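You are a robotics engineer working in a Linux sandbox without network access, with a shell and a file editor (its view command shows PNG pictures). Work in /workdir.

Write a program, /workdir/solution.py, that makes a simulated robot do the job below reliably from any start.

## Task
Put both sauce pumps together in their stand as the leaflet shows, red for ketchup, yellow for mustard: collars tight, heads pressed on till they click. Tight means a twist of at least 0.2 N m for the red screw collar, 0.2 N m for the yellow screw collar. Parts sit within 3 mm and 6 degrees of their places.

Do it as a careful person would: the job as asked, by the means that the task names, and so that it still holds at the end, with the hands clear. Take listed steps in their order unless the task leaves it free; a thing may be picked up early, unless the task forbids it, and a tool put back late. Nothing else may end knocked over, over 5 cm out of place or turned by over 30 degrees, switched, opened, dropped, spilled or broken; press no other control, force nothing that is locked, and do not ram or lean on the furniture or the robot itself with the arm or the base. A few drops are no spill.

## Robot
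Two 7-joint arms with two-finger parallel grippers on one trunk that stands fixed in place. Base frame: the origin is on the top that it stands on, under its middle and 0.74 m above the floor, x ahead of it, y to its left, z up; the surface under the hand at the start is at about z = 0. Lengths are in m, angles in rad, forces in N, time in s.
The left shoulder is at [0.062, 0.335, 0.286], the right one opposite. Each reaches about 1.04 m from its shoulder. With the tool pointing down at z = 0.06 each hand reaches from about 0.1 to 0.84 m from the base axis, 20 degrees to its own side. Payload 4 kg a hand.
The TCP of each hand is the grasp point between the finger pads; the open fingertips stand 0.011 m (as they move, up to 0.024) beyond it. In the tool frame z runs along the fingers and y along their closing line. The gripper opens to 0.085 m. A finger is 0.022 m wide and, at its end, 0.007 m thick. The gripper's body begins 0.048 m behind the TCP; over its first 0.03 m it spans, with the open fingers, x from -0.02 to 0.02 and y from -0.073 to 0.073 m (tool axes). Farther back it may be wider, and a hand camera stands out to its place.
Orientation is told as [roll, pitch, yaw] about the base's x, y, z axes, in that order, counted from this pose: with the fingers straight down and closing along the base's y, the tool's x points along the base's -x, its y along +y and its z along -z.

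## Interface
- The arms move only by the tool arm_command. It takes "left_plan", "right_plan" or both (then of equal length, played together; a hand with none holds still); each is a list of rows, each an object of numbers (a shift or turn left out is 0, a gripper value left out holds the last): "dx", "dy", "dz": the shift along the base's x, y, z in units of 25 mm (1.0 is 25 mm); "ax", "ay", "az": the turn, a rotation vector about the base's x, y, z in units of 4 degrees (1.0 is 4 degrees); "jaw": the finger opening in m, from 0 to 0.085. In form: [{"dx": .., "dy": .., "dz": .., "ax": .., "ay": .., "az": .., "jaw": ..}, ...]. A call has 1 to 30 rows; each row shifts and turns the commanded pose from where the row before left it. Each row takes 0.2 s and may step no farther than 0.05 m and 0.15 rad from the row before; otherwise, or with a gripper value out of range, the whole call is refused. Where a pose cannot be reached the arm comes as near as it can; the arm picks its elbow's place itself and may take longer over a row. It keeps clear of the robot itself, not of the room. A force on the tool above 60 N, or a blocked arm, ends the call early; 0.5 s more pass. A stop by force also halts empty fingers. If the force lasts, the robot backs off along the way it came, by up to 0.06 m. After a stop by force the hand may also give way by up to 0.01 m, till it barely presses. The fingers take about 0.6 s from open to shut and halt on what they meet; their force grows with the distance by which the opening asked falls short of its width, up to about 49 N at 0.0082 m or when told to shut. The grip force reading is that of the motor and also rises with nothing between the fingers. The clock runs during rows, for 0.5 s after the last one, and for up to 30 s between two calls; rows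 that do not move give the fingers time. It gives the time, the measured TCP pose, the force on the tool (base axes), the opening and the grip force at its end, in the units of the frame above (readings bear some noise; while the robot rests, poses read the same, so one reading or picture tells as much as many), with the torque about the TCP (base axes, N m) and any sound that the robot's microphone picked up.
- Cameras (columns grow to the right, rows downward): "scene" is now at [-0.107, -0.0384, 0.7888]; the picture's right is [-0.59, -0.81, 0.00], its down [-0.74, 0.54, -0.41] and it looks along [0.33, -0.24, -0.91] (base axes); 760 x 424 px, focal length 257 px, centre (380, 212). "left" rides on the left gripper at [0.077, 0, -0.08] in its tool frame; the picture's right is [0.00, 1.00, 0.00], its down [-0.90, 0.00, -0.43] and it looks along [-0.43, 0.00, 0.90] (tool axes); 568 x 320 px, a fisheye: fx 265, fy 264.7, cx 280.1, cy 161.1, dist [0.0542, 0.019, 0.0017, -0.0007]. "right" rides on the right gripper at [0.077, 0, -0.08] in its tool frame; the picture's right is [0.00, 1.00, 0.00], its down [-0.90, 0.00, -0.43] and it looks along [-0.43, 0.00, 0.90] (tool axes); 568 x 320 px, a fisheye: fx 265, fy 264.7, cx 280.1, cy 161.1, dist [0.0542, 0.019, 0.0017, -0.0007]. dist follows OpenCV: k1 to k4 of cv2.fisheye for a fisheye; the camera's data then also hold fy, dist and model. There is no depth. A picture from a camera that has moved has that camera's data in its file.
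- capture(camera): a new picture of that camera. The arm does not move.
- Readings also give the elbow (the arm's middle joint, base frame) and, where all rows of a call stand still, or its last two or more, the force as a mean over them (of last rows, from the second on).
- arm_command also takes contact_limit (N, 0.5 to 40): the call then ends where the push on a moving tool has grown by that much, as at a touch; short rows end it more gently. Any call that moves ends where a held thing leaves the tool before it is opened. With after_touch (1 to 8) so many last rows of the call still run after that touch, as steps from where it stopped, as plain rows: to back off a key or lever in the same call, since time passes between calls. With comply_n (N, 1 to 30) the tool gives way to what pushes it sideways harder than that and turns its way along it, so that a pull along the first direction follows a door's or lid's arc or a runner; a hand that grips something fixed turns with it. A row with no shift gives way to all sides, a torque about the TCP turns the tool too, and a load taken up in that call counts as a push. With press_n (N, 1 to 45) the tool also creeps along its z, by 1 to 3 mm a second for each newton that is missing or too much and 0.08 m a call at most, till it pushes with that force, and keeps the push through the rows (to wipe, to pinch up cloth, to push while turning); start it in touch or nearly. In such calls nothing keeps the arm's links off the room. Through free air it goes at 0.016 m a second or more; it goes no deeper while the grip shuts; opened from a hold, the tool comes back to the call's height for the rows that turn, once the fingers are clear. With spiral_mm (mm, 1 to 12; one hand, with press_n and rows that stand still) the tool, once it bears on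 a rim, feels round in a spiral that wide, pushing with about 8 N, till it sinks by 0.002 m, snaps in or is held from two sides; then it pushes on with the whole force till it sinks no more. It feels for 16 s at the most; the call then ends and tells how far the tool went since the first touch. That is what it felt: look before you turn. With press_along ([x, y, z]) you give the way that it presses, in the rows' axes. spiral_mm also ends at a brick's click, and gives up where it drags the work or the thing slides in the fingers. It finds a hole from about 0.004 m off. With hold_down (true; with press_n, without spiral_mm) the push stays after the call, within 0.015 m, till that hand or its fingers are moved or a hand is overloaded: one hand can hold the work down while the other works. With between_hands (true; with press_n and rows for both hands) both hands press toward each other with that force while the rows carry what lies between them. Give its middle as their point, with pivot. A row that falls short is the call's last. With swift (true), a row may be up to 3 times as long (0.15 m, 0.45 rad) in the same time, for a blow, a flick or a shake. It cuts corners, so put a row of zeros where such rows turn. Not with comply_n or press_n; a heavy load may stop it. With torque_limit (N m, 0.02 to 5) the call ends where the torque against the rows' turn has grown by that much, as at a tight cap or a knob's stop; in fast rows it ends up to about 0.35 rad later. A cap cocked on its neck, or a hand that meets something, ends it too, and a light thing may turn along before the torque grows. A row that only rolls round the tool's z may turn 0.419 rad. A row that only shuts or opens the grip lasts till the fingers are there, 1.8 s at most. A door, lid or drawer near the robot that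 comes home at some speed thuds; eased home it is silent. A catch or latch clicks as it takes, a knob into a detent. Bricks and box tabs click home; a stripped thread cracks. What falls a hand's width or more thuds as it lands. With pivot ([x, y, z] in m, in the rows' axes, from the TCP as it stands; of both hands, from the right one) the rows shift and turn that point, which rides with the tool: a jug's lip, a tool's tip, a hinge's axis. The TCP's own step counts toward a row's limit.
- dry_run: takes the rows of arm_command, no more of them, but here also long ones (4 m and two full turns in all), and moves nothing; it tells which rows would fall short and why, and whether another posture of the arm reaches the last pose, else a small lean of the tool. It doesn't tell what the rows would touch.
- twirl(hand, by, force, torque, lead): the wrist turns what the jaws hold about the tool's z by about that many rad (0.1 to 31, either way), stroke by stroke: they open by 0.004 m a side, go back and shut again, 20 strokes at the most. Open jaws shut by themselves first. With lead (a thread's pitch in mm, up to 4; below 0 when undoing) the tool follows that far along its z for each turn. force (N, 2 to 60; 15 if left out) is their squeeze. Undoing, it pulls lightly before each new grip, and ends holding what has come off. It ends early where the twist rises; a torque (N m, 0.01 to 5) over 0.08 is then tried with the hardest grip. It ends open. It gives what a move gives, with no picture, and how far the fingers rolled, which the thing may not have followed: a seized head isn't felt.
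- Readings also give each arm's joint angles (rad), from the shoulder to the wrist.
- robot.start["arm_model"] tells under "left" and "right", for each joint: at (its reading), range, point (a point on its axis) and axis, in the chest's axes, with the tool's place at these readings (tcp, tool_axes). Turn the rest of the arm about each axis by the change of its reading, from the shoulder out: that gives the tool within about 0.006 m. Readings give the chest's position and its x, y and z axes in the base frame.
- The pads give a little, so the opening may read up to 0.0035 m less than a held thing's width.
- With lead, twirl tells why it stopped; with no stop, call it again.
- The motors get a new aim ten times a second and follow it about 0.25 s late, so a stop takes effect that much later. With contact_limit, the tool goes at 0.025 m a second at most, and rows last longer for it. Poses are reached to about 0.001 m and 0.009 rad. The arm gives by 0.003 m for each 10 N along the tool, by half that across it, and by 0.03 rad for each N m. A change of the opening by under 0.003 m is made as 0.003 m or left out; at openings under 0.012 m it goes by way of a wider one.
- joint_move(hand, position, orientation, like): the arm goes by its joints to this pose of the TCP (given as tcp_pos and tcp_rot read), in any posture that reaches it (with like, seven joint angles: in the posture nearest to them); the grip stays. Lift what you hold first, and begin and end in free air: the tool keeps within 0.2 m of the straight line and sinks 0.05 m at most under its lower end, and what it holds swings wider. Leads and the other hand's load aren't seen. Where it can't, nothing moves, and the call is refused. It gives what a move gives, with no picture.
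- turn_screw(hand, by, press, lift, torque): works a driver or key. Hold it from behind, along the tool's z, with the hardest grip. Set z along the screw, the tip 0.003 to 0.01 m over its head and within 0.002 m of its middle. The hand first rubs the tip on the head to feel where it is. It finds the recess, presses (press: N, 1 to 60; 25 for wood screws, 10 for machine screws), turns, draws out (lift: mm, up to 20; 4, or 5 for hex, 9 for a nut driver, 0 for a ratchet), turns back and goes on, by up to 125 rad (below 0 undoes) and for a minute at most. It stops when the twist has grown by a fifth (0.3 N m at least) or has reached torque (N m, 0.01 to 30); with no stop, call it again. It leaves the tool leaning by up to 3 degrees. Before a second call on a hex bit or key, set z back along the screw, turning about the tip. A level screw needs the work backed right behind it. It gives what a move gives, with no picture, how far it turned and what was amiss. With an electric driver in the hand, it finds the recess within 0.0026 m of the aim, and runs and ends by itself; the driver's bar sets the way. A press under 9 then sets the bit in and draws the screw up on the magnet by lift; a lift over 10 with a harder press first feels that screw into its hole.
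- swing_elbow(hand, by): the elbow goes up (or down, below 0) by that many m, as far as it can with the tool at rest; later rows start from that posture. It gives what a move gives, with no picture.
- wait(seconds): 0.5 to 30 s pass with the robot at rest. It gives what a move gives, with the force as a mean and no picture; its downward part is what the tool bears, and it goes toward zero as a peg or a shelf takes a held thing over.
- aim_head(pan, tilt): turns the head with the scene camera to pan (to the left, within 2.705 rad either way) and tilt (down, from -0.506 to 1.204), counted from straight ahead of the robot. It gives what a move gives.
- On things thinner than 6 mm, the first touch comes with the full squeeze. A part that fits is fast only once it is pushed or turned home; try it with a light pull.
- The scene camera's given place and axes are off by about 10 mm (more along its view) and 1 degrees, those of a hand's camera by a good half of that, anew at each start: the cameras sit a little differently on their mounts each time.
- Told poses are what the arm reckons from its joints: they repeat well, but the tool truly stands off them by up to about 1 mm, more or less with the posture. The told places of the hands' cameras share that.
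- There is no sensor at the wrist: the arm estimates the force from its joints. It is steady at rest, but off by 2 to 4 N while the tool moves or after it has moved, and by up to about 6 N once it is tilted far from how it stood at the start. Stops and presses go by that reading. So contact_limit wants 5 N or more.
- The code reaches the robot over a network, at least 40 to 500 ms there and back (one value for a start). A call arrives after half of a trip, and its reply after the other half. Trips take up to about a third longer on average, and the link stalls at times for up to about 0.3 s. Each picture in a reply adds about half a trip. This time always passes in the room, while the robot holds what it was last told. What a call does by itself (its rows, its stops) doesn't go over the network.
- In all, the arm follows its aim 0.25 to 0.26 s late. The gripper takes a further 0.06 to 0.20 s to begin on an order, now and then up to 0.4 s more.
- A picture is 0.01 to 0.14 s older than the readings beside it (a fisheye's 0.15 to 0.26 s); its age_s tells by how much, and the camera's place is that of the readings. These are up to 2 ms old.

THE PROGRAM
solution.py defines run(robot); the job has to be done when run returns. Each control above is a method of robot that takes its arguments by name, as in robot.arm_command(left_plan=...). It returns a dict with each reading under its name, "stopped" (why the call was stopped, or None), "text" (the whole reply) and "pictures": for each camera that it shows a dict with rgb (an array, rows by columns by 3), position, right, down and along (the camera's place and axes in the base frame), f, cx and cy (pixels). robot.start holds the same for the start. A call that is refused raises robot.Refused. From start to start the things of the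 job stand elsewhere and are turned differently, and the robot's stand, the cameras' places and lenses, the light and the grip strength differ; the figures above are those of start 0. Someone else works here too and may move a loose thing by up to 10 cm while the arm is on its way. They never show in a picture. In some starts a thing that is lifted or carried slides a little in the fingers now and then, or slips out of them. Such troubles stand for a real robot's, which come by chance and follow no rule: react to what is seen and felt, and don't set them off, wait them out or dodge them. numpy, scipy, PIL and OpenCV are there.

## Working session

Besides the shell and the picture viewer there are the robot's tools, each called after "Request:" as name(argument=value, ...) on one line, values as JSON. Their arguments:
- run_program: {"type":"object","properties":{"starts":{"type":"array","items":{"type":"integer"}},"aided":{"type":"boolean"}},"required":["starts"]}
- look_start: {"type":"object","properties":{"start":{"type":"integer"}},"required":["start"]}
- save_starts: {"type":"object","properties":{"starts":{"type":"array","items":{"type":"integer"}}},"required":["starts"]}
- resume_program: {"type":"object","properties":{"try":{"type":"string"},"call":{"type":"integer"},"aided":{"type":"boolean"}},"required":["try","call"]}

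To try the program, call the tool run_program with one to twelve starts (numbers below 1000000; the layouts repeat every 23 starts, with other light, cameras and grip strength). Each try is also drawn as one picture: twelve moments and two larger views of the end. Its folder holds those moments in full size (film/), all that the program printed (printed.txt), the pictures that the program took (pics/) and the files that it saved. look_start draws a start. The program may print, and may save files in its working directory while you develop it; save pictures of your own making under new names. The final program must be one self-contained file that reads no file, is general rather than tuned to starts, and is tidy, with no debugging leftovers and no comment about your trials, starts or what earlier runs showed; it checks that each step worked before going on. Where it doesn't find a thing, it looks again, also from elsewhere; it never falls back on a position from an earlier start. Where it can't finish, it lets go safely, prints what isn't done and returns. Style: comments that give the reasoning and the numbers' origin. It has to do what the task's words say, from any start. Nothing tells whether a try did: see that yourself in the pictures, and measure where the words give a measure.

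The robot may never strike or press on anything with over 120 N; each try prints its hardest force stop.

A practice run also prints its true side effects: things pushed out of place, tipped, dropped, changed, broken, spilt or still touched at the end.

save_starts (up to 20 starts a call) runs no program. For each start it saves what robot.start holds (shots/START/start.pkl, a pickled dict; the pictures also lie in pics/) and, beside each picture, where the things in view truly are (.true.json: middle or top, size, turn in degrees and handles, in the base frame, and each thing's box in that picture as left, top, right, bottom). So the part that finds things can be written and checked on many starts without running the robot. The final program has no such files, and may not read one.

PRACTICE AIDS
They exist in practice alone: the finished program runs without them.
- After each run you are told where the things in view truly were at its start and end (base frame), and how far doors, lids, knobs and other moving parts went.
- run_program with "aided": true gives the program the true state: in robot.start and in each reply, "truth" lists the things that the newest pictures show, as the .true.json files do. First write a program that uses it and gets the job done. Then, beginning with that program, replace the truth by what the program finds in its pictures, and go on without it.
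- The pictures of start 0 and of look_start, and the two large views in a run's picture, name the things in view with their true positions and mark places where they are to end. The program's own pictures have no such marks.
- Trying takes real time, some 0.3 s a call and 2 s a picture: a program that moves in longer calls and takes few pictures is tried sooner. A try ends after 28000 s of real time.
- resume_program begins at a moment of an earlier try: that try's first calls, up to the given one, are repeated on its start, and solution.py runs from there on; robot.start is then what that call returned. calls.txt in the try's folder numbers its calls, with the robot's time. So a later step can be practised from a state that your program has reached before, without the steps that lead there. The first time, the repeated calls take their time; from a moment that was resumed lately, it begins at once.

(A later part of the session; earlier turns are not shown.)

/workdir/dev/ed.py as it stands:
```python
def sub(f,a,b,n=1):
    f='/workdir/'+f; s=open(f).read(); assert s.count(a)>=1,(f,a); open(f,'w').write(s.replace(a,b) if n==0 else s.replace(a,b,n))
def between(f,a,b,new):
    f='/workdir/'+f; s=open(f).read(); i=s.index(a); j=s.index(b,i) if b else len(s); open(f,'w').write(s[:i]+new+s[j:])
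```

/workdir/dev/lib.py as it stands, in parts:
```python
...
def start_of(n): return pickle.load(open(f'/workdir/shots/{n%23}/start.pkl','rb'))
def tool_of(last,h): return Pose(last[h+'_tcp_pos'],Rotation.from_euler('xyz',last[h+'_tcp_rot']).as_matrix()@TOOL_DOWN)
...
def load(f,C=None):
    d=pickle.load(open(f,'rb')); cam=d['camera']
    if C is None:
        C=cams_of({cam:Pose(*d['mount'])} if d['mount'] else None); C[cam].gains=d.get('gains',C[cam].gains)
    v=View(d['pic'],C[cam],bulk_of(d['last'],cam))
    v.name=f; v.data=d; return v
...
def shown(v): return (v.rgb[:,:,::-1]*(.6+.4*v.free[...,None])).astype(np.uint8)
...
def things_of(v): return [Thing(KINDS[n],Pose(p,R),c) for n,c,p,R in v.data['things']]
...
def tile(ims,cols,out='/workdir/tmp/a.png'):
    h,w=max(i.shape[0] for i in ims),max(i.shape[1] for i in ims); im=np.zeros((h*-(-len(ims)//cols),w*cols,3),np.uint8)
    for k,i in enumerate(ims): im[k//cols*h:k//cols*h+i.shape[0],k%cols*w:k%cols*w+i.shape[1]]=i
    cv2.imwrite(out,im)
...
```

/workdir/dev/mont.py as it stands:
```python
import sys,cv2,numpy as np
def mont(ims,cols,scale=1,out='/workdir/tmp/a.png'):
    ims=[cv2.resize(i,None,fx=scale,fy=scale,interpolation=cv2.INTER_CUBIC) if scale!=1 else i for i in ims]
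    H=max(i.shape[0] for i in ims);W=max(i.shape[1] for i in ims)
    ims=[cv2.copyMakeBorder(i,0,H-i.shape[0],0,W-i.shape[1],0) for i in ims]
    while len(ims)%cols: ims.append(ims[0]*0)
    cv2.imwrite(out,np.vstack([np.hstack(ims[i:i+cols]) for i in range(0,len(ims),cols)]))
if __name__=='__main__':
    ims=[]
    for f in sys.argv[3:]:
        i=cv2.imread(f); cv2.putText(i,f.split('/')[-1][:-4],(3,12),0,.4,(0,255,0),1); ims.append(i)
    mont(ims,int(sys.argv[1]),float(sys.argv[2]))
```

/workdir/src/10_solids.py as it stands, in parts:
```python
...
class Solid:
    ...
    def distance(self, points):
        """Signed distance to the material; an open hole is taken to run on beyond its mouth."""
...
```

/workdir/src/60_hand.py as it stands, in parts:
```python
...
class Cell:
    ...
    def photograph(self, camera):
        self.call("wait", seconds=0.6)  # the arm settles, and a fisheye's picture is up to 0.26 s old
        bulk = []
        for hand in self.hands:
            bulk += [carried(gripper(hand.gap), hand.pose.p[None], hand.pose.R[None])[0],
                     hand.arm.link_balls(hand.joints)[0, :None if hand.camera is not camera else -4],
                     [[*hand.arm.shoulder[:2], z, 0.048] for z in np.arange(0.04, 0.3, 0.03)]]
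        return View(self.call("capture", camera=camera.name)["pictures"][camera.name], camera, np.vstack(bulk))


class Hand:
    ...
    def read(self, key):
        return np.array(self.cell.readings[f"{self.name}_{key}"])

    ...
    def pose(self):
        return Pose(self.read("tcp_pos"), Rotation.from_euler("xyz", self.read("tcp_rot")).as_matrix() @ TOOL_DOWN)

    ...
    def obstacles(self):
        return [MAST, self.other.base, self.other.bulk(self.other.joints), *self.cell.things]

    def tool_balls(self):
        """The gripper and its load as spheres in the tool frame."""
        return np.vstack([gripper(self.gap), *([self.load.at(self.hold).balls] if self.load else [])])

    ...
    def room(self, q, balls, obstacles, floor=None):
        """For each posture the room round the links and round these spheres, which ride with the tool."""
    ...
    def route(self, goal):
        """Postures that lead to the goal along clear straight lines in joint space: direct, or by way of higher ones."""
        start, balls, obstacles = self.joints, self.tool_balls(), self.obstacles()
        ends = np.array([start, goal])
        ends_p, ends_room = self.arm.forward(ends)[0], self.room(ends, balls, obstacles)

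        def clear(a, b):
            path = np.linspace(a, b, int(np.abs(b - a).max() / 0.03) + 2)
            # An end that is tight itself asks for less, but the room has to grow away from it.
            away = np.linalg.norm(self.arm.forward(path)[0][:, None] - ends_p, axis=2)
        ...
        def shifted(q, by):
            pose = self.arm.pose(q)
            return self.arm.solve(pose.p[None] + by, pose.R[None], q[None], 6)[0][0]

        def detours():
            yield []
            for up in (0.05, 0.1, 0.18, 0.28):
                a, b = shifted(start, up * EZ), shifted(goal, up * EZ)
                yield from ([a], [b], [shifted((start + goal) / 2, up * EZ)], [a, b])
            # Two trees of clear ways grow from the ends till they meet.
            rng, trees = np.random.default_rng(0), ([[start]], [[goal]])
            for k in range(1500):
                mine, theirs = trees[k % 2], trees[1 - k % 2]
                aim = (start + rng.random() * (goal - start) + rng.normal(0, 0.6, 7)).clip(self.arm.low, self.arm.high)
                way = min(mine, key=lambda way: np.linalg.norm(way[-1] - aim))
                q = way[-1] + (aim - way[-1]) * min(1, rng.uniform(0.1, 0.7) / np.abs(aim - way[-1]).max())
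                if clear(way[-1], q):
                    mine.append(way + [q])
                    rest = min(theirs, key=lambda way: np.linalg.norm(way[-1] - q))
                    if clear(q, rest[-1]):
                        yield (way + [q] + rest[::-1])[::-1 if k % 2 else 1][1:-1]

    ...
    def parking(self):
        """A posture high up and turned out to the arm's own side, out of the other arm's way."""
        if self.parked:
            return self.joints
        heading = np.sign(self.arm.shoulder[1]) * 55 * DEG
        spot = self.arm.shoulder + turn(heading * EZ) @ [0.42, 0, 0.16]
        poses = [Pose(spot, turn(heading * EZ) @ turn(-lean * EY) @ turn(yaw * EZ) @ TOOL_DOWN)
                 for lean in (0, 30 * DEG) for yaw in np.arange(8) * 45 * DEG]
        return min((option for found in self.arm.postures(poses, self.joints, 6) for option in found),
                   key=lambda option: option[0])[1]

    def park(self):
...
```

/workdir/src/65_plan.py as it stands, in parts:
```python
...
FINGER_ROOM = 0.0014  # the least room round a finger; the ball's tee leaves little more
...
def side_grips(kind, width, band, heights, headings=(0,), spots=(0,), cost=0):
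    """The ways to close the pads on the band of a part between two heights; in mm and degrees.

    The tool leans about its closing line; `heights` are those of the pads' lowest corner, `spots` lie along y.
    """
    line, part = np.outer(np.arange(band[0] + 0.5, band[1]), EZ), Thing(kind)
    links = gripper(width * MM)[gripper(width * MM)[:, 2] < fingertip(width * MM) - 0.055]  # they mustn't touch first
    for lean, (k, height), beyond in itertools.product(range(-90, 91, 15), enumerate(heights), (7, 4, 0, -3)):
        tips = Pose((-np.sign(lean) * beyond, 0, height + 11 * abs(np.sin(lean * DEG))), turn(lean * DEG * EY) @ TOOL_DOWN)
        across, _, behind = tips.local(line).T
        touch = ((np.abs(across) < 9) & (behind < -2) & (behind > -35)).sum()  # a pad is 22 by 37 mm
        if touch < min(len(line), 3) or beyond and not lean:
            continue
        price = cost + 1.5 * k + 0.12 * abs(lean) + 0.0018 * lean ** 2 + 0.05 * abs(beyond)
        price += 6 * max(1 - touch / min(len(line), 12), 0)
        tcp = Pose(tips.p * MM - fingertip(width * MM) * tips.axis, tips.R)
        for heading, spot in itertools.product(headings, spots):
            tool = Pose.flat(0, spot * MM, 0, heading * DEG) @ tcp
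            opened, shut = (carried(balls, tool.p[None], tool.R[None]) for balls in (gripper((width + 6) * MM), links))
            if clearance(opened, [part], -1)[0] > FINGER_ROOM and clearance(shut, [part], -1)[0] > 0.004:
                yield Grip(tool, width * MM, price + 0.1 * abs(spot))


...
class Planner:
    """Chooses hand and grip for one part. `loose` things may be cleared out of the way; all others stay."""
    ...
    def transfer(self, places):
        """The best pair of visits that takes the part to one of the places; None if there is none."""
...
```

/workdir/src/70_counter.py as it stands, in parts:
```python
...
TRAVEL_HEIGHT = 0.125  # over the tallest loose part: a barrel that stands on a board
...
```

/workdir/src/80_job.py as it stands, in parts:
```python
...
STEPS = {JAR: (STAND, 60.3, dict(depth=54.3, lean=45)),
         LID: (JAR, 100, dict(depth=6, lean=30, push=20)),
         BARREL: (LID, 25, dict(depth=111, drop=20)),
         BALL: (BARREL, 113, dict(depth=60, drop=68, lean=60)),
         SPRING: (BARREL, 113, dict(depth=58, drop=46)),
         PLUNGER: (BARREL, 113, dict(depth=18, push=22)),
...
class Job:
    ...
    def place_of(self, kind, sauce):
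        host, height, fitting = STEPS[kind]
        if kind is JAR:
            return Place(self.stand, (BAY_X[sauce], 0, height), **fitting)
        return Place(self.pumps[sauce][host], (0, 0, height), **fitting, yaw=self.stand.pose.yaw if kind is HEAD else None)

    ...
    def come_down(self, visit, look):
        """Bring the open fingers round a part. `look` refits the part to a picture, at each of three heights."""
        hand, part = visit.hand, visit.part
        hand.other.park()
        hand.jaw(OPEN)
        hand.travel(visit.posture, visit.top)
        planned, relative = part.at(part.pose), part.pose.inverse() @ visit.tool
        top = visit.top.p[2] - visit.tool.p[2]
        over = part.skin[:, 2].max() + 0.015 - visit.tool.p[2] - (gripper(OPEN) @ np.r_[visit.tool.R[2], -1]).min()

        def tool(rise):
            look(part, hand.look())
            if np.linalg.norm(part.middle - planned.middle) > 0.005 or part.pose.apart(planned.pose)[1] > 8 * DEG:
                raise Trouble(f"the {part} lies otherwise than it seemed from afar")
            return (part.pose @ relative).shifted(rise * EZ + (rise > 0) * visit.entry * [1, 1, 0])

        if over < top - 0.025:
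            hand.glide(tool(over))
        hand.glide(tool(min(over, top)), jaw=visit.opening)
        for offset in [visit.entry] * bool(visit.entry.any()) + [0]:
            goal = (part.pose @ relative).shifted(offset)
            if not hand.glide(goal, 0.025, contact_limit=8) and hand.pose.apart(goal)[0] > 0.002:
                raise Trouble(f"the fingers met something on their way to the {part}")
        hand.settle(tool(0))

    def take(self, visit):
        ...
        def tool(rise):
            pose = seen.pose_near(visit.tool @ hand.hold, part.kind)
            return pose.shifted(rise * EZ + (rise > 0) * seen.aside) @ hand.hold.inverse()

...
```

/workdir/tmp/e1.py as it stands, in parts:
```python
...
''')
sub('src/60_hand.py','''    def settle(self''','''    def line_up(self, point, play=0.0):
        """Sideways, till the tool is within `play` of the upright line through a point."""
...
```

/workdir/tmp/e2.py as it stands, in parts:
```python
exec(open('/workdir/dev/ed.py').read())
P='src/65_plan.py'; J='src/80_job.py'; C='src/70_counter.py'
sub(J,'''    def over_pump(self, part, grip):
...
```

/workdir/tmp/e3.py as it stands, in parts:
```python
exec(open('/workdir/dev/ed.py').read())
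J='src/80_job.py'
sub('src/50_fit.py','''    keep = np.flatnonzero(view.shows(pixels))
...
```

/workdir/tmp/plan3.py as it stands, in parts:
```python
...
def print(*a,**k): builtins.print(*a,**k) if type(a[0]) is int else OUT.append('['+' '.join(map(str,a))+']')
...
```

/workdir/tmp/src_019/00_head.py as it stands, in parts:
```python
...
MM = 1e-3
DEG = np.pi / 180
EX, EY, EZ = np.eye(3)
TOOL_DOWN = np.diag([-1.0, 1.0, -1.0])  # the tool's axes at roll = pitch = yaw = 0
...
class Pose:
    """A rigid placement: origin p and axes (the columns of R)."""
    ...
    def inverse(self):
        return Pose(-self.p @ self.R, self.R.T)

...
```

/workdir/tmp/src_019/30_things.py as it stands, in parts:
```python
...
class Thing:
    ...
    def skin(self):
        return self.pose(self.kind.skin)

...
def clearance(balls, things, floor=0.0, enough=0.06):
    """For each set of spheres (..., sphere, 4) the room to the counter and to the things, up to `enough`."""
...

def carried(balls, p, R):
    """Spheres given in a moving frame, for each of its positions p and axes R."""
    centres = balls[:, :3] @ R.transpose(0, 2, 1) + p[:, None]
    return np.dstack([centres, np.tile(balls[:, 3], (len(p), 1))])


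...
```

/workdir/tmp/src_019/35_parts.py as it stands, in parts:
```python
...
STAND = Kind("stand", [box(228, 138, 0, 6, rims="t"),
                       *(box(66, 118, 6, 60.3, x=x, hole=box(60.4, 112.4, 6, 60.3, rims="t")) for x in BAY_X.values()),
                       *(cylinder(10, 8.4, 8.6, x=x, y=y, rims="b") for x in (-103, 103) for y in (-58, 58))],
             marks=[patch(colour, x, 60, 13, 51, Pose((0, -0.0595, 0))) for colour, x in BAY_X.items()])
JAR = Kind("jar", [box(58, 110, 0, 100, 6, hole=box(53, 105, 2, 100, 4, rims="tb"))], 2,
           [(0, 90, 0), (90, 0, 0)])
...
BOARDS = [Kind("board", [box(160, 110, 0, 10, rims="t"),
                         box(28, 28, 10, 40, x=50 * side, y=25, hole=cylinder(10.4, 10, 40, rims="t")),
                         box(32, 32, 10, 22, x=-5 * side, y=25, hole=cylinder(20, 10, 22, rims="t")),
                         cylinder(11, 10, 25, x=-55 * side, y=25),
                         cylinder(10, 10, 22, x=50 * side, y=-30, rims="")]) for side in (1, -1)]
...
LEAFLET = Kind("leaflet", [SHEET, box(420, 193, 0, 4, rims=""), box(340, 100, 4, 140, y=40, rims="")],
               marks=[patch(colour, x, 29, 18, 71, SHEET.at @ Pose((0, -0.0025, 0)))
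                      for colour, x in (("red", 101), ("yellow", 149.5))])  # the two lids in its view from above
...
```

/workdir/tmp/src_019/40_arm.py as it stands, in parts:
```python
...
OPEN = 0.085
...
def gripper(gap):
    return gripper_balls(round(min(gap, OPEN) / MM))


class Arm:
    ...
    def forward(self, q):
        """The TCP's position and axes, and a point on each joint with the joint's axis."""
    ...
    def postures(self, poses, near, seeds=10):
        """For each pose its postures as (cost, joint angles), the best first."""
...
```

```bash
cd /workdir; ls runs/021_start150 | grep -v pkl; sed -n 120,123p runs/021_start150/calls.txt | cut -c1-400; sed -n 131,134p runs/021_start150/calls.txt | cut -c1-400; cat > tmp/c150.py <<'E'
exec(open('/workdir/dev/lib.py').read())
ims=[]
for k in (35,37,39,42,44,46,48,51):
    v=load(f'/workdir/runs/021_start150/v{k:03d}.pkl'); T=things_of(v); st=[t for t in T if t.kind is STAND][0]
    P=tool_of(v.data['last'],'right'); L=st.pose.inverse()@P
    gap=v.data['last']['right_finger_gap']
    print(k,'tcp in stand',L.p/MM,'y axis',L.R[:,1],'gap',gap)
    b=carried(gripper(gap),P.p[None],P.R[None])[0]
    if k in (42,51): 
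        d=st.distance(b[:,:3])-b[:,3]; i=d.argmin(); print('   room',d[i]/MM,gripper(gap)[i]/MM); ims.append(shown(v))
    if k in (35,37): ims.append(shown(v))
tile(ims,2)
E
python tmp/c150.py
```

```text
calls.txt
film
film.png
log.txt
pics
printed.txt
solution.py
120 222.8 s capture
121 224.6 s arm_command
122 225.8 s arm_command
123 229.4 s arm_command
131 246.3 s capture
132 252.2 s arm_command
133 253.2 s arm_command
134 256.3 s arm_command
35 tcp in stand [-46.495  18.503  56.726] y axis [ 0.156 -0.988 -0.002] gap 0.0851
37 tcp in stand [-44.603  21.504  66.527] y axis [0.245 0.969 0.035] gap 0.0867
39 tcp in stand [-45.203  21.803  67.027] y axis [0.27  0.963 0.03 ] gap 0.0867
42 tcp in stand [-47.723  38.101  59.03 ] y axis [-0.106  0.993  0.052] gap 0.0432
   room -0.18027555845588975 [ 7.    25.5    2.987  4.   ]
44 tcp in stand [-46.402  19.9    70.426] y axis [-0.366  0.931  0.002] gap 0.0856
46 tcp in stand [-45.005  22.903  66.927] y axis [0.319 0.947 0.033] gap 0.0867
48 tcp in stand [-46.498  20.403  56.826] y axis [-0.156  0.988  0.   ] gap 0.0851
51 tcp in stand [-48.224  39.     58.93 ] y axis [-0.153  0.987  0.046] gap 0.0428
   room 0.22370988722000482 [ 7.    25.5    2.987  4.   ]
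```

View /workdir/tmp/a.png

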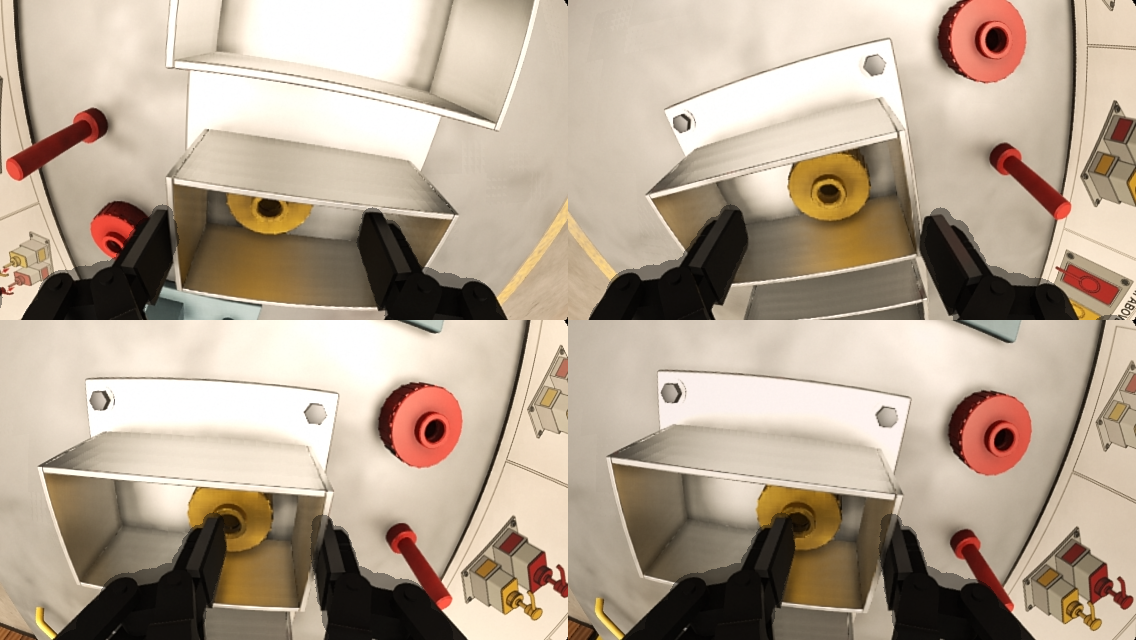

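```bash
cd /workdir; grep -n "TROUBLE\|=====\|INJECT\| take \| leave \|gather\|refused\|set_down" runs/021_start147/log.txt | cut -c1-220 | head -70
```

```text
1:79s #53 v15 gather 20 wanted; lost spring spring
2:178s #92 v27 gather 2 wanted; lost spring | spring [299 181 30] 0
3:202s #106 v31 gather 1 wanted; lost | spring [474 -256 20] 0
5:202s #106 v31 ===== red jar cpu 60
6:202s #106 v31 INJECT plan [np.str_('head'), np.str_('jar'), np.str_('lid')]
7:202s #106 v31  take barrel right [515 -37 59] lean 17 cost 1 grip 0 open 54
10:214s #112 v33 TROUBLE the barrel lies otherwise than it seemed from afar
11:217s #113 v33 ===== red jar cpu 64
12:217s #113 v33  take barrel right [516 -42 61] lean 22 cost 3 grip 0 open 54
18:237s #129 v37  leave barrel at board [571 -218 10] lean 0 drop 0
23:244s #134 v38 TROUBLE the barrel slipped out of the fingers
24:246s #136 v38 ===== red jar cpu 68
25:263s #148 v42 gather 1 wanted; lost barrel
26:302s #163 v46 gather 1 wanted; lost | barrel [570 -266 22] 95
27:302s #163 v46  take jar right [697 -413 50] lean 15 cost 1 grip 2 open 78
31:347s #179 v49 INJECT drop jar 51
32:349s #180 v49 TROUBLE the jar slipped out of the fingers
33:351s #182 v49 ===== red jar cpu 95
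34:369s #194 v53 gather 1 wanted; lost | jar [665 -352 34] 82
35:369s #194 v53  take jar right [665 -352 34] lean 37 cost 5 grip 30 open 22
40:391s #206 v56 TROUBLE the barrel is not where it was
41:395s #207 v56 ===== red jar cpu 101
42:419s #219 v60 gather 1 wanted; lost barrel
43:452s #233 v64 gather 1 wanted; lost | barrel [562 -270 18] 90
44:452s #233 v64  take jar left [667 -355 35] lean 66 cost 13 grip 21 open 22
46:476s #236 v65 TROUBLE the jar lies otherwise than it seemed from afar
47:478s #237 v65 ===== red jar cpu 126
48:478s #237 v65  take jar left [668 -361 34] lean 67 cost 12 grip 20 open 22
54:500s #255 v69  leave jar at stand [532 -107 6] lean 15 drop 0
55:500s #256 v69 TROUBLE joint_move was refused: it found no way there; nothing moved
56:500s #256 v69     refused left from [0.585 1.026 -0.094 1.201 1.103 -0.422 -0.817] to [0.802 0.841 0.186 1.001 1.969 -0.947 -0.359] other [-0.871 -0.117 0.082 1.656 0.010 1.080 1.566]
63:544s #284 v73 ===== yellow jar cpu 129
64:544s #284 v73  take jar right [158 250 50] lean 30 cost 10 grip 10 open 78
65:582s #287 v73 TROUBLE no clear way for the right arm
66:582s #287 v73 ===== yellow jar cpu 168
67:582s #287 v73  take jar right [158 250 50] lean 30 cost 12 grip 10 open 78
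68:582s #287 v73 TROUBLE no clear way for the right arm
69:582s #287 v73 ===== yellow jar cpu 209
70:582s #287 v73  take jar right [158 250 50] lean 30 cost 11 grip 10 open 78
71:582s #287 v73 TROUBLE no clear way for the right arm
72:582s #287 v73 ===== yellow jar cpu 251
73:582s #287 v73  take jar right [158 250 50] lean 30 cost 12 grip 10 open 78
74:582s #287 v73 TROUBLE no clear way for the right arm
75:582s #287 v73 ===== yellow jar cpu 294
76:582s #287 v73  take jar right [158 250 50] lean 30 cost 11 grip 10 open 78
77:582s #287 v73 TROUBLE no clear way for the right arm
78:582s #287 v73 ===== yellow jar cpu 334
79:582s #287 v73  take jar right [158 250 50] lean 30 cost 13 grip 8 open 78
80:582s #287 v73 TROUBLE no clear way for the right arm
81:582s #287 v73 ===== yellow jar cpu 368
82:582s #287 v73  take jar right [158 250 50] lean 30 cost 14 grip 10 open 78
83:582s #287 v73 TROUBLE no clear way for the right arm
84:582s #287 v73 ===== yellow jar cpu 406
85:582s #287 v73  take jar right [158 250 50] lean 30 cost 12 grip 8 open 78
86:582s #287 v73 TROUBLE no clear way for the right arm
87:582s #287 v73 ===== red lid cpu 449
88:582s #287 v73  take red lid right [829 -330 13] lean 15 cost 1 grip 4 open 56
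92:630s #301 v76 INJECT drop red lid 26
93:631s #302 v76 TROUBLE the red lid slipped out of the fingers
94:636s #304 v76 ===== red lid cpu 454
95:654s #316 v80 gather 1 wanted; lost | red lid [829 -328 12] 0
96:654s #316 v80  take red lid right [829 -328 12] lean 15 cost 1 grip 4 open 56
101:678s #331 v83 TROUBLE the red lid slipped out of the fingers
102:681s #333 v83 ===== red lid cpu 457
103:699s #345 v87 gather 1 wanted; lost | red lid [827 -326 12] 0
104:699s #345 v87  take red lid right [827 -326 12] lean 15 cost 1 grip 4 open 56
110:723s #362 v91  leave red lid at jar [531 -107 100] lean 15 drop 0
118:757s #388 v95 ===== red barrel cpu 460
119:757s #388 v95  take barrel right [286 -58 56] lean 0 cost 0 grip 0 open 54
125:776s #404 v99  leave barrel at red lid [531 -107 14] lean 0 drop 7
```

```bash
cd /workdir; cat tmp/plan.py; grep -n "" tmp/list.txt | sed -n '/^[0-9]*:9 /p' | cut -c1-900; ls runs | tail -40 | tr '\n' ' '
```

```text
exec(open('dev/lib.py').read())
class Fake:
    class Refused(Exception): pass
    def __init__(s,L): s.start=dict(start_of(L))
def setq(cell,hand,q):
    P=hand.arm.pose(q); r=cell.readings
    r[hand.name+'_joint angles']=q; r[hand.name+'_tcp_pos']=P.p; r[hand.name+'_tcp_rot']=Rotation.from_matrix(P.R@TOOL_DOWN).as_euler('xyz'); hand.aim=P
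def travel(self,goal,pose=None):
    legs=self.route(goal); self.parked=False
    for q in legs: T[0]+=np.abs(q-self.joints).max()/.33+1; setq(self.cell,self,q)
Hand.travel=travel
def take(self,v):
    h=v.hand; h.other.park(); h.cell.readings[h.name+'_finger_gap']=np.float64(.085); h.travel(v.posture); self.cell.things.remove(v.part); h.load,h.hold=v.part,v.grip.tool.inverse(); h.cell.readings[h.name+'_finger_gap']=np.float64(v.grip.width)
    lean=np.arccos(min(1,-v.tool.axis[2]))/DEG
    OUT.append(f'{v.part.kind.name[:3]}{h.name[0].upper()}'+(f'{lean:.0f}' if lean>3 else '')+(f'(c{v.cost:.0f})' if v.cost>3 else '')+(f'(g{v.grip.cost:.0f})' if v.grip.cost>3 else ''))
def leave(self,v):
    h=v.hand; h.travel(v.posture); p=h.load; h.load=None; p.pose=v.place.pose_near(v.tool@h.hold,p.kind); self.cell.things.append(p); h.cell.readings[h.name+'_finger_gap']=np.float64(.085)
    lean=np.arccos(min(1,-v.tool.axis[2]))/DEG
    OUT[-1]+=('>aside' if v.place.host not in self.built else '')+(f'>{lean:.0f}' if lean>3 else '')+(f'(c{v.cost:.0f})' if v.cost>3 else '')+(f'd{v.drop*1000:.0f}' if v.drop and VERB else '')
Job.take=take; Job.leave=leave; Job.inspect=lambda s,h,p,pl,c=0: pl.pose.inverse()@p.pose
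Job.check_bore=lambda *a:None; Counter.lose=lambda *a:None; Job.tighten=Job.click=lambda s,x:None; Job.withdraw=lambda s:None; Counter.search_everywhere=lambda s:None
VERB=len(sys.argv)>2
import builtins
def print(*a,**k): builtins.print(*a,**k) if type(a[0]) is int else OUT.append('['+' '.join(map(str,a))+']')
for L in eval(sys.argv[1]):
    f=f'tmp/things{L}.pkl'; K={k.name:k for k in (*STEPS,STAND,LEAFLET)}
    job=Job(Fake(L)); OUT=[]; T=[0]
    if not os.path.exists(f):
        vs=views_of(RUNS[L],bal=False)
        for h in job.cell.hands: h.camera=[c for c in cams(vs) if c.name==h.name][0]
        job.counter.calibrate(vs); job.counter.gather(vs,*REACH)
        pickle.dump([(t.kind.name,t.kind is BOARDS[1],t.colour,t.pose.p,t.pose.R) for t in job.cell.things+job.counter.hinted],open(f,'wb'))
        TT=truth_all(L,vs); bad=[f'{t}:{d*1000:.0f}' for t in TT for d in [min([np.linalg.norm(x.middle-(t.middle if t.true_tilt==0 else t.true_centre)) for x in job.cell.things if x.kind is t.kind]+[9])] if d>.005]
        print(L,'lost',*job.counter.lost,'bad',*bad,flush=True); continue
    job.cell.things=[Thing(K.get(n) or BOARDS[b],Pose(p,R),c) for n,b,c,p,R in pickle.load(open(f,'rb'))]
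    job.counter.footprints=[t.skin for t in job.cell.things]
    job.cell.floor=TRAVEL_HEIGHT; t0=time.time()
    job.counter.survey=lambda:[t for t in job.cell.things if t.kind is STAND][0]
    ATTEMPTS=1
    job.run()
    print(L,*OUT,f'travel {T[0]:.0f} cpu {time.time()-t0:.0f}',flush=True)
017_start73 017_start76 017_start80 017_start86 018_start101 018_start102 018_start104 018_start105 018_start107 018_start108 018_start110 018_start112 018_start114 018_start92 018_start93 018_start97 019_start102 019_start105 019_start112 019_start117 019_start119 019_start121 019_start123 019_start126 019_start129 019_start134 019_start135 019_start136 020_start135 021_start138 021_start139 021_start141 021_start143 021_start145 021_start147 021_start150 021_start153 021_start155 021_start157 021_start159 
```

```bash
cd /workdir; cat > tmp/fake.py <<'E'
exec(open('/workdir/dev/lib.py').read())
class Fake:
    class Refused(Exception): pass
    def __init__(s,L): s.start=dict(start_of(L))
def setq(cell,hand,q):
    P=hand.arm.pose(q); r=cell.readings
    r[hand.name+'_joint angles']=q; r[hand.name+'_tcp_pos']=P.p; r[hand.name+'_tcp_rot']=Rotation.from_matrix(P.R@TOOL_DOWN).as_euler('xyz'); hand.aim=P
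def job_at(f):
    v=load(f); L=int(f.split('start')[1].split('/')[0])%23
    job=Job(Fake(L)); job.cell.readings=dict(job.cell.readings); job.cell.readings.update(v.data['last']); job.cell.things=things_of(v); job.cell.floor=TRAVEL_HEIGHT
    job.stand=[t for t in job.cell.things if t.kind is STAND][0]; job.counter.footprints=[t.skin for t in job.cell.things]
    for h in job.cell.hands: h.aim=h.pose
    return job,v
def layout(L):
    job=Job(Fake(L)); K={k.name:k for k in (*STEPS,STAND,LEAFLET)}
    job.cell.things=[Thing(K.get(n) or BOARDS[b],Pose(p,R),c) for n,b,c,p,R in pickle.load(open(f'/workdir/tmp/things{L}.pkl','rb'))]
    job.counter.footprints=[t.skin for t in job.cell.things]; job.cell.floor=TRAVEL_HEIGHT
    job.stand=[t for t in job.cell.things if t.kind is STAND][0]
    return job
E
cat > tmp/c147.py <<'E'
exec(open('/workdir/tmp/fake.py').read())
job,v=job_at('/workdir/runs/021_start147/v073.pkl')
Lh,Rh=job.cell.hands
for t in job.cell.things: print(t,t.middle,t.pose.tilt/DEG)
jars=[t for t in job.cell.things if t.kind is JAR]
job.pumps['red'][JAR]=min(jars,key=lambda t:np.linalg.norm(t.middle-job.stand.middle)); jar=[t for t in jars if t is not job.pumps['red'][JAR]][0]
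Rh.parked=True
t0=time.time(); take,leave=Planner(job.cell,jar,job.loose).transfer([job.place_of(JAR,'yellow')]); print(take.hand.name,take.posture,take.top.p,take.top.axis,time.time()-t0)
print('left',Lh.joints,'parking',Lh.parking()); setq(job.cell,Lh,Lh.parking()); Lh.parked=True
print('right',Rh.joints)
job.cell.readings['right_finger_gap']=np.float64(.085)
balls=Rh.tool_balls()
for o in Rh.obstacles():
    r=Rh.room(take.posture[None],balls,[o],-1)[0]
    if r<.055: print(o,r)
print(Lh.arm.forward(Lh.joints)[2][0][[1,3,5]],Rh.arm.forward(take.posture)[2][0][[1,3,5]])
t0=time.time()
try: print(Rh.route(take.posture))
except Trouble as e: print(e)
print(time.time()-t0)
E
python tmp/c147.py
```

```text
leaflet [ 0.247 -0.256  0.133] 0.01636810144685928
stand [ 0.495 -0.07   0.03 ] 0.028429975979811006
board [0.282 0.127 0.02 ] 0.03569754471471457
board [ 0.623 -0.239  0.02 ] 0.10974911656992416
jar [0.158 0.25  0.05 ] 0.13609636972646308
red lid [ 0.829 -0.33   0.013] 0.08911844904777838
yellow lid [0.374 0.286 0.013] 0.031562500548284654
red head [ 0.795 -0.206  0.015] 0.016266952294155427
yellow head [0.532 0.078 0.015] 0.00806103300622898
barrel [ 0.286 -0.058  0.056] 0.06641415392891116
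red collar [ 0.697 -0.072  0.012] 0.007289516096713535
yellow collar [0.442 0.197 0.012] 0.014252427126099285
red plunger [0.597 0.034 0.033] 0.051585415151156985
yellow plunger [0.549 0.181 0.033] 0.03386568172549518
ball [0.338 0.111 0.027] 6.358751133926047e-05
ball [ 0.612 -0.182  0.027] 8.276321609629039e-05
spring [0.299 0.181 0.03 ] 0.0008508080355681557
spring [ 0.474 -0.256  0.02 ] 0.0015531161112907709
barrel [ 0.562 -0.27   0.018] 90.47680942645898
jar [ 0.532 -0.107  0.056] 0.0
right [-2.414 -0.461  2.202  1.801  0.814  0.662  2.379] [0.151 0.223 0.255] [ 0.125  0.484 -0.866] 26.81810998916626
left [ 0.414  1.007  0.157  0.822  2.398 -1.583  0.459] parking [ 0.907  0.295  2.297  1.678  2.693 -1.187  0.467]
right [-0.871 -0.117  0.084  1.656  0.01   1.08   1.566]
mast 0.01581615623504006
base 0.04617445490338032
arm 0.024569322878264736
[[0.064 0.333 0.286]
 [0.151 0.24  0.687]
 [0.212 0.547 0.714]] [[ 0.057 -0.326  0.286]
 [ 0.186 -0.197  0.665]
 [ 0.112  0.073  0.523]]
[array([-1.372,  0.248,  0.884,  1.817,  0.111,  1.318,  1.639]), array([-1.873,  0.613,  1.684,  1.977,  0.212,  1.556,  1.713]), array([-2.094,  0.495,  2.341,  2.183,  0.892,  1.272,  2.4  ]), array([-2.76 ,  0.464,  2.753,  2.199,  1.212,  0.387,  2.485]), array([-2.567, -0.478,  2.196,  1.708,  1.043,  0.903,  1.885]), array([-2.414, -0.461,  2.202,  1.801,  0.814,  0.662,  2.379])]
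4.402045726776123
```

```bash
cd /workdir; cp -r src tmp/src_021; cat > tmp/e.py <<'E'
exec(open('dev/ed.py').read())
sub('src/80_job.py','''        over = part.skin[:, 2].max() + 0.015 - visit.tool.p[2] - (gripper(OPEN) @ np.r_[visit.tool.R[2], -1]).min()
''','''        # The fingers stay wide open, out of the picture, till they near the part's top or anything else.
        over = part.skin[:, 2].max() + 0.015 - visit.tool.p[2] - (gripper(OPEN) @ np.r_[visit.tool.R[2], -1]).min()
        narrowing = np.vstack([gripper(gap) for gap in np.linspace(OPEN, visit.opening, 4)])
        while over < top and clearance(placed(narrowing, visit.tool.shifted(over * EZ)), self.cell.things) < 0.012:
            over += 0.005
''')
sub('src/30_things.py','''def carried(balls, p, R):''','''def placed(balls, pose):
    """Spheres given in a frame that has this pose."""
    return np.column_stack([pose(balls[:, :3]), balls[:, 3]])


def carried(balls, p, R):''')
sub('src/60_hand.py','carried(gripper(hand.gap), hand.pose.p[None], hand.pose.R[None])[0]','placed(gripper(hand.gap), hand.pose)')
sub('src/65_plan.py','''(carried(balls, tool.p[None], tool.R[None]) for balls in''','''(placed(balls, tool) for balls in''')
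sub('src/65_plan.py','clearance(opened, [part], -1)[0] > FINGER_ROOM and clearance(shut, [part], -1)[0] > 0.004','clearance(opened, [part], -1) > FINGER_ROOM and clearance(shut, [part], -1) > 0.004')
sub('src/60_hand.py','''            for up in (0.05, 0.1, 0.18, 0.28):
                a, b = shifted(start, up * EZ), shifted(goal, up * EZ)
                yield from ([a], [b], [shifted((start + goal) / 2, up * EZ)], [a, b])
            # Two trees of clear ways grow from the ends till they meet.
            rng, trees = np.random.default_rng(0), ([[start]], [[goal]])
            for k in range(1500):
                mine, theirs = trees[k % 2], trees[1 - k % 2]
                aim = (start + rng.random() * (goal - start) + rng.normal(0, 0.6, 7)).clip(self.arm.low, self.arm.high)
''','''            for away in (*np.outer((0.05, 0.1, 0.18, 0.28), EZ), (0.12, 0, 0.1), (0.25, 0, 0.1)):
                a, b = shifted(start, away), shifted(goal, away)
                yield from ([a], [b], [shifted((start + goal) / 2, away)], [a, b])
            # Two trees of clear ways grow from the ends till they meet.
            rng, trees = self.cell.rng, ([[start]], [[goal]])
            for k in range(2000):
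                mine, theirs = trees[k % 2], trees[1 - k % 2]
                aim = start + rng.random() * (goal - start) + rng.normal(0, rng.uniform(0.3, 1), 7)
                aim = aim.clip(self.arm.low, self.arm.high)
''')
sub('src/60_hand.py','direct, or by way of higher ones."""','direct, or by a detour."""')
E
python tmp/e.py; cat > tmp/park.py <<'E'
exec(open('/workdir/tmp/fake.py').read())
import collections
out=[]
job=layout(9)
for f in sorted(glob.glob('/workdir/runs/019_start1[12]?/v???.pkl'))[::25]:
    d=pickle.load(open(f,'rb'))['last']
    for h in job.cell.hands:
        setq(job.cell,h,np.array(d[h.name+'_joint angles'])); h.parked=False
        q=h.parking(); J=h.arm.forward(q)[2][0]
        out.append((*(J[3]*[1,np.sign(h.arm.shoulder[1]),1]),np.abs(q-h.joints).max()))
out=np.array(out); print(np.percentile(out,[0,5,25,50,75,95,100],axis=0))
E
python tmp/park.py
```

```text
[[-0.052  0.244  0.682  0.008]
 [-0.048  0.299  0.689  0.014]
 [-0.043  0.314  0.693  0.077]
 [-0.009  0.324  0.701  0.361]
 [ 0.002  0.364  0.702  0.984]
 [ 0.022  0.376  0.703  1.385]
 [ 0.191  0.41   0.704  2.128]]
```

```bash
cd /workdir; cat > tmp/e.py <<'E'
exec(open('dev/ed.py').read())
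sub('src/60_hand.py','''        return min((option for found in self.arm.postures(poses, self.joints, 6) for option in found),
                   key=lambda option: option[0])[1]
''','''        costs, postures = map(np.array, zip(*itertools.chain(*self.arm.postures(poses, self.joints, 6))))
        elbows = self.arm.forward(postures)[2][:, 3]
        return postures[np.argmin(costs + 20 * elbows[:, 0])]
''')
sub('src/60_hand.py','''turned out to the arm's own side, out of the other arm's way."""''','''turned out to the arm's own side, with the elbow back, out of the other arm's way."""''')
E
python tmp/e.py; python tmp/park.py
cat > tmp/odd.py <<'E'
exec(open('/workdir/dev/lib.py').read())
for r in sorted(glob.glob('/workdir/runs/021_start*')):
    seen={}
    for f in sorted(glob.glob(r+'/v???.pkl')):
        d=pickle.load(open(f,'rb'))
        for t in d['truth'] or []:
            if t['name'].split()[-1] in ('head','collar','lid','plunger') and t['centre'][2]<.05 and (t['tilt']>8 or t['size'][2]<.02 and 0):
                seen.setdefault((t['name'],tuple(np.round(t['centre'],2).tolist()),round(t['tilt']/3)*3),[]).append((int(f[-7:-4]),t))
    for k,v in seen.items():
        if len(v)>2: print(r[-3:],k,v[0][0],v[-1][0],len(v),v[1][1]['centre'],v[1][1]['tilt'],v[1][1]['yaw'],v[1][1]['size'])
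print(v[0][1])
E
python tmp/odd.py; cat src/50_fit.py
```

```text
[[-0.052  0.275  0.688  0.008]
 [-0.048  0.307  0.69   0.014]
 [-0.043  0.315  0.693  0.077]
 [-0.009  0.325  0.701  0.361]
 [ 0.001  0.364  0.702  1.001]
 [ 0.01   0.372  0.703  1.432]
 [ 0.055  0.379  0.704  2.558]]
138 ('red screw collar', (0.42, -0.12, 0.02), 9) 0 130 131 [0.419, -0.121, 0.015] 9 98.0 [0.045, 0.045, 0.024]
138 ('red screw collar', (0.39, -0.08, 0.01), 180) 131 139 9 [0.386, -0.085, 0.012] 180 57.0 [0.045, 0.045, 0.024]
138 ('red jar lid', (0.3, -0.19, 0.01), 180) 157 293 137 [0.298, -0.187, 0.013] 180 95.0 [0.058, 0.11, 0.025]
138 ('red plunger', (0.46, -0.3, 0.02), 81) 157 293 137 [0.463, -0.301, 0.022] 82 -7.0 [0.019, 0.019, 0.066]
138 ('red screw collar', (0.46, -0.3, 0.02), 105) 157 293 137 [0.458, -0.299, 0.022] 106 27.0 [0.045, 0.045, 0.024]
138 ('yellow pump head', (0.77, -0.22, 0.01), 81) 252 258 7 [0.772, -0.217, 0.012] 81 92.0 [0.036, 0.097, 0.03]
138 ('yellow pump head', (0.72, -0.33, 0.02), 180) 262 282 21 [0.724, -0.331, 0.015] 180 91.0 [0.036, 0.097, 0.03]
138 ('yellow pump head', (0.72, -0.34, 0.02), 180) 283 293 11 [0.719, -0.336, 0.015] 180 85.0 [0.036, 0.097, 0.03]
139 ('red plunger', (0.36, -0.1, 0.01), 93) 0 148 149 [0.362, -0.105, 0.008] 94 -48.0 [0.019, 0.019, 0.066]
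139 ('red pump head', (0.64, 0.0, 0.01), 81) 79 374 296 [0.637, 0.004, 0.012] 81 -175.0 [0.036, 0.097, 0.03]
141 ('red plunger', (0.37, 0.15, 0.01), 93) 124 223 100 [0.367, 0.147, 0.008] 94 -171.0 [0.019, 0.019, 0.066]
141 ('yellow pump head', (0.6, 0.06, 0.02), 180) 180 223 44 [0.602, 0.061, 0.015] 180 -93.0 [0.036, 0.097, 0.03]
143 ('red screw collar', (0.61, -0.12, 0.02), 21) 0 134 135 [0.609, -0.122, 0.019] 20 -11.0 [0.045, 0.045, 0.024]
143 ('red screw collar', (0.62, -0.13, 0.01), 180) 135 141 7 [0.617, -0.129, 0.012] 180 38.0 [0.045, 0.045, 0.024]
143 ('red screw collar', (0.54, 0.1, 0.01), 180) 150 152 3 [0.542, 0.099, 0.012] 180 56.0 [0.045, 0.045, 0.024]
143 ('red screw collar', (0.36, -0.14, 0.01), 180) 161 163 3 [0.363, -0.14, 0.012] 180 92.0 [0.045, 0.045, 0.024]
143 ('red plunger', (0.48, 0.15, 0.02), 81) 171 283 113 [0.483, 0.149, 0.022] 82 24.0 [0.019, 0.019, 0.066]
143 ('red screw collar', (0.48, 0.14, 0.02), 99) 172 283 112 [0.485, 0.144, 0.022] 100 -129.0 [0.045, 0.045, 0.024]
143 ('yellow pump head', (0.37, 0.2, 0.02), 180) 243 276 34 [0.368, 0.198, 0.015] 180 -152.0 [0.036, 0.097, 0.03]
143 ('yellow pump head', (0.38, 0.2, 0.02), 180) 277 283 7 [0.377, 0.2, 0.015] 180 -146.0 [0.036, 0.097, 0.03]
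145 ('red plunger', (0.77, -0.25, 0.01), 93) 109 278 170 [0.768, -0.254, 0.008] 94 -12.0 [0.019, 0.019, 0.066]
145 ('yellow pump head', (0.43, 0.3, 0.01), 81) 172 278 107 [0.426, 0.297, 0.012] 81 104.0 [0.036, 0.097, 0.03]
153 ('red plunger', (0.8, -0.06, 0.01), 93) 134 232 99 [0.795, -0.062, 0.008] 94 164.0 [0.019, 0.019, 0.066]
153 ('yellow pump head', (0.24, 0.28, 0.02), 180) 190 232 43 [0.241, 0.284, 0.015] 180 -83.0 [0.036, 0.097, 0.03]
155 ('red plunger', (0.47, -0.41, 0.01), 93) 118 124 7 [0.466, -0.406, 0.008] 94 131.0 [0.019, 0.019, 0.066]
155 ('red pump head', (0.79, -0.18, 0.02), 180) 176 203 28 [0.792, -0.179, 0.015] 180 -127.0 [0.036, 0.097, 0.03]
155 ('red pump head', (0.79, -0.17, 0.02), 180) 204 244 41 [0.792, -0.173, 0.015] 180 -128.0 [0.036, 0.097, 0.03]
157 ('yellow screw collar', (0.23, 0.04, 0.02), 18) 0 80 81 [0.229, 0.041, 0.018] 18 -70.0 [0.045, 0.045, 0.024]
159 ('red pump head', (0.57, -0.5, 0.01), 81) 298 440 143 [0.566, -0.501, 0.012] 81 3.0 [0.036, 0.097, 0.03]
{'name': 'red pump head', 'centre': [0.566, -0.501, 0.012], 'size': [0.036, 0.097, 0.03], 'yaw': 3.0, 'tilt': 81, 'foot_top_z': [-0.015, 0.039]}


# ---------------------------------------------------------------- fitting shapes to the edges in pictures

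CHROMA = {"red": np.array([1.0, -1.0, 0.0]), "yellow": np.array([0.3, 0.7, -1.0]), "blue": np.array([-3.0, 1.0, 2.0])}


def has_colour(rgb, colour):
    """Ratios of the channels, which hold in light and in shade."""
    r, g, b = np.moveaxis(np.asarray(rgb, np.float32) + 4, -1, 0)
    if colour == "red":
        return (r > 1.35 * g) & (g < 1.35 * b) & (r > g + 14)
    if colour == "yellow":
        return (g > 1.27 * b) & (r > 0.95 * g) & (r < 1.5 * g) & (g > b + 14)
    if colour == "blue":
        return (b > 1.08 * r) & (g > 1.05 * r) & (b < 1.15 * g)  # the board is a pale blue
    return ~(has_colour(rgb, "red") | has_colour(rgb, "yellow"))


def visible_edges(thing, view, others):
    """A thing's edge points that the view shows: points, pixels, outward picture normals, and two flags.

    `lit`: an end face lies inside the edge. `inner`: 2 where the thing itself lies outside it, too; 1 where another
    of its colour may.
    """
    eye, size = view.pose.p, view.pixel_size(thing.middle)
    step = MM * round(min(max(2.5 * size, thing.kind.radius / 25), 0.012) / MM + 0.5)
    found = [solid.edges(thing.pose.local(eye), step) for solid in thing.kind.solids]
    points, tangents, normals, lit = map(np.concatenate, zip(*found))
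    points, tangents, normals = thing.pose(points), tangents @ thing.pose.R.T, normals @ thing.pose.R.T
    pixels = view.project(points)
    keep = np.unique((pixels / 2).round() @ [1, 1e4], return_index=True)[1]  # an edge seen end-on counts for little
    keep = keep[view.shows(pixels[keep])]
    if len(keep):
        sight = unit(thing.middle - eye)
        for other in [thing, *others]:
            offset = other.middle - eye
            if np.linalg.norm(np.cross(offset, sight)) < other.kind.radius + 1.5 * thing.kind.radius:
                keep = keep[other.crossed(points[keep], eye) < 0.0004]
    points, pixels = points[keep], pixels[keep]
    across = unit(view.project(points + 1e-4 * tangents[keep]) - pixels)[:, ::-1] * [-1, 1]
    across *= np.sign(((view.project(points + 1e-3 * normals[keep]) - pixels) * across).sum(1) + 1e-9)[:, None]
    beyond = eye + 2 * view.rays(pixels + 1.5 * across)
    inner = 2 * (thing.crossed(beyond, eye) > 0)
    for other in others:
        if other.colour == thing.colour in SAUCES and np.linalg.norm(other.middle - thing.middle) < 0.12:
            inner = np.maximum(inner, other.crossed(beyond, eye) > 0)
    # An inner edge that runs close beside a coloured outline is lost in it.
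    clear = (inner < 2) | (thing.colour not in CHROMA) | (thing.crossed(eye + 2 * view.rays(pixels + 3.5 * across), eye) > 0)
    return points[clear], pixels[clear], across[clear], lit[keep][clear], inner[clear]


def find_edges(view, colour, pixels, across, lit, inner, reach):
    """Search up to `reach` pixels along each normal. Returns the offset of the edge and its clarity, 0 to 1."""
    offsets = np.arange(-reach - 2.5, reach + 2.6, 0.5)
    along = across[:, ::-1] * [-1, 1]
    line = pixels[:, None] + offsets[:, None] * across[:, None]
    image = view.glitter if colour == "wire" else view.smooth
    left, right = sample(image, line + along[:, None]), sample(image, line - along[:, None])
    profile = (left + right) / 2
    fall = profile[:, 2:-4] - profile[:, 4:-2]  # inside less outside, a pixel apart
    strength = np.linalg.norm(fall, axis=2) / np.sqrt(3)
    allowed = has_colour(profile[:, :-6], colour)
    if colour in CHROMA:
        # A coloured outline is where the colour ends; shadows beside it have none.
        strength = np.where(inner[:, None], strength, (fall @ CHROMA[colour]).clip(0) + 0.25 * strength)
        allowed &= has_colour(profile[:, 6:], colour) | (inner < 2)[:, None]
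    else:
        # The light comes from above, so the top of a thin wall is brighter than what lies beside it.
        allowed &= (fall.sum(2) > 0) | ~(lit | (colour == "wire"))[:, None]
    before, middle, after = strength[:, :-2], strength[:, 1:-1], strength[:, 2:]
    offsets = offsets[4:-4]
    merit = np.sqrt(middle) * np.exp(-(1.3 * offsets / reach) ** 2)
    merit *= (middle > before) & (middle >= after) & allowed[:, 1:-1]
    best = np.arange(len(pixels)), merit.argmax(1)
    before, middle, after = before[best], middle[best], after[best]
    sideways = np.linalg.norm((left - right)[:, 4:-4][best], axis=1) / np.sqrt(12)
    clarity = ((middle - 2.5) / 5).clip(0, 1) * (1.5 - 2 * sideways / (middle + 1e-6)).clip(0, 1) * (merit[best] > 0)
    return offsets[best[1]] + (0.25 * (before - after) / (before - 2 * middle + after - 1e-6)).clip(-0.3, 0.3), clarity


def match(thing, view, others, reach):
    """Edge points, how their picture offsets change as they shift, the offsets found, and their clarity."""
    found = [(np.zeros((0, 3)), np.zeros((0, 3)), np.zeros(0), np.zeros(0))]
    for piece in filter(view.faces, [thing, *thing.marks]):
        points, pixels, across, lit, inner = visible_edges(piece, view, others if piece is thing else [thing, *others])
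        if len(points):
            moves = view.project(points[:, None] + 1e-5 * np.eye(3)) - pixels[:, None]
            found.append((points, (moves * across[:, None]).sum(2) / 1e-5,
                          *find_edges(view, piece.colour, pixels, across, lit, inner, reach)))
    return map(np.concatenate, zip(*found))


def support(thing, views, others=(), leeway=0.0007):
    """The share of a thing's visible edges that the pictures bear out, and the number of those edge points.

    An edge may lie off by a pixel or so and the `leeway`; the shapes are good to about 0.7 mm.
    """
    found = total = 0.0
    for view in views:
        slack = 0.8 + leeway / view.pixel_size(thing.middle)
        _, _, offsets, clarity = match(thing, view, others, max(2, round(slack)))
        found, total = found + (clarity * np.exp(-(offsets / slack) ** 4)).sum(), total + len(offsets)
    return found / (total + 1), total


def spread(xy=0.0, z=0.0, tilt=0.0, yaw=0.0):
    """How far a pose may be off, in mm and degrees, as shifts and turns."""
    return np.array([xy * MM, xy * MM, z * MM, tilt * DEG, tilt * DEG, yaw * DEG]) + 1e-7


VIEW_SPREAD = spread(0.3, 0.3, 0.06, 0.06)  # a told pose is off by up to 1 mm, by posture


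def fit(groups, views, others=(), reaches=(4, 2.5, 1.5, 1.5), mounts=None):
    """Gauss-Newton on edge offsets. Moves each group of things, given as (things, spread[, frame]), as one body.

    With `mounts` (camera: spread) the cameras' mounts are fitted as well.
    """
    mounts = mounts or {}
    spreads = np.concatenate([group[1] for group in groups] + [VIEW_SPREAD] * len(views) + list(mounts.values()))
    blocks = np.arange(len(spreads)).reshape(-1, 6)
    moved = np.zeros(len(spreads))
    everything = [thing for group in groups for thing in group[0]] + list(others)
    for reach in reaches:
        normal, right = np.diag(spreads ** -2.0), -moved * spreads ** -2.0
        frames = [group[2] if len(group) > 2 else Pose(group[0][0].middle) for group in groups]
        for (g, group), (v, view) in itertools.product(enumerate(groups), enumerate(views)):
            for thing in group[0]:
                rest = [other for other in everything if other is not thing]
                points, gradient, offsets, clarity = match(thing, view, rest, reach)
                if not len(points):
                    continue
                by_thing, by_camera = (np.hstack([gradient @ f.R, np.cross(points - f.p, gradient) @ f.R])
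                                       for f in (frames[g], view.pose))
                columns, parts = [g, len(groups) + v], [by_thing, -by_camera]
                if view.camera in mounts:
                    columns.append(len(groups) + len(views) + list(mounts).index(view.camera))
                    parts.append(-by_camera)
                jacobian, index = np.hstack(parts), blocks[columns].ravel()
                jitter = moved[blocks[len(groups) + v]]
                weight = clarity / (1 + ((offsets + by_camera @ jitter) / (0.3 * reach)) ** 2)
                weight /= 1 + weight.sum() / 25  # the points of one edge err alike, so many tell little more than few
                weight *= (thing.colour != "wire") * 1.5 + 0.5  # an edge is good to 0.7 px, a coil's to twice that
                normal[np.ix_(index, index)] += jacobian.T @ (weight[:, None] * jacobian)
                right[index] += jacobian.T @ (weight * (offsets + by_camera @ jitter))
        step = spreads * np.linalg.solve(normal * np.outer(spreads, spreads), right * spreads)
        moved += step
        for group, frame, block in zip(groups, frames, step[blocks]):
            for thing in group[0]:
                thing.pose = thing.pose.turned(frame.R @ block[3:], frame.p).shifted(frame.R @ block[:3])
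        for camera, block in zip(mounts, step[blocks[len(groups) + len(views):]]):
            camera.mount = camera.mount @ Pose(block[:3], turn(block[3:]))
            for view in views:
                view.pose = view.told @ view.camera.mount
```

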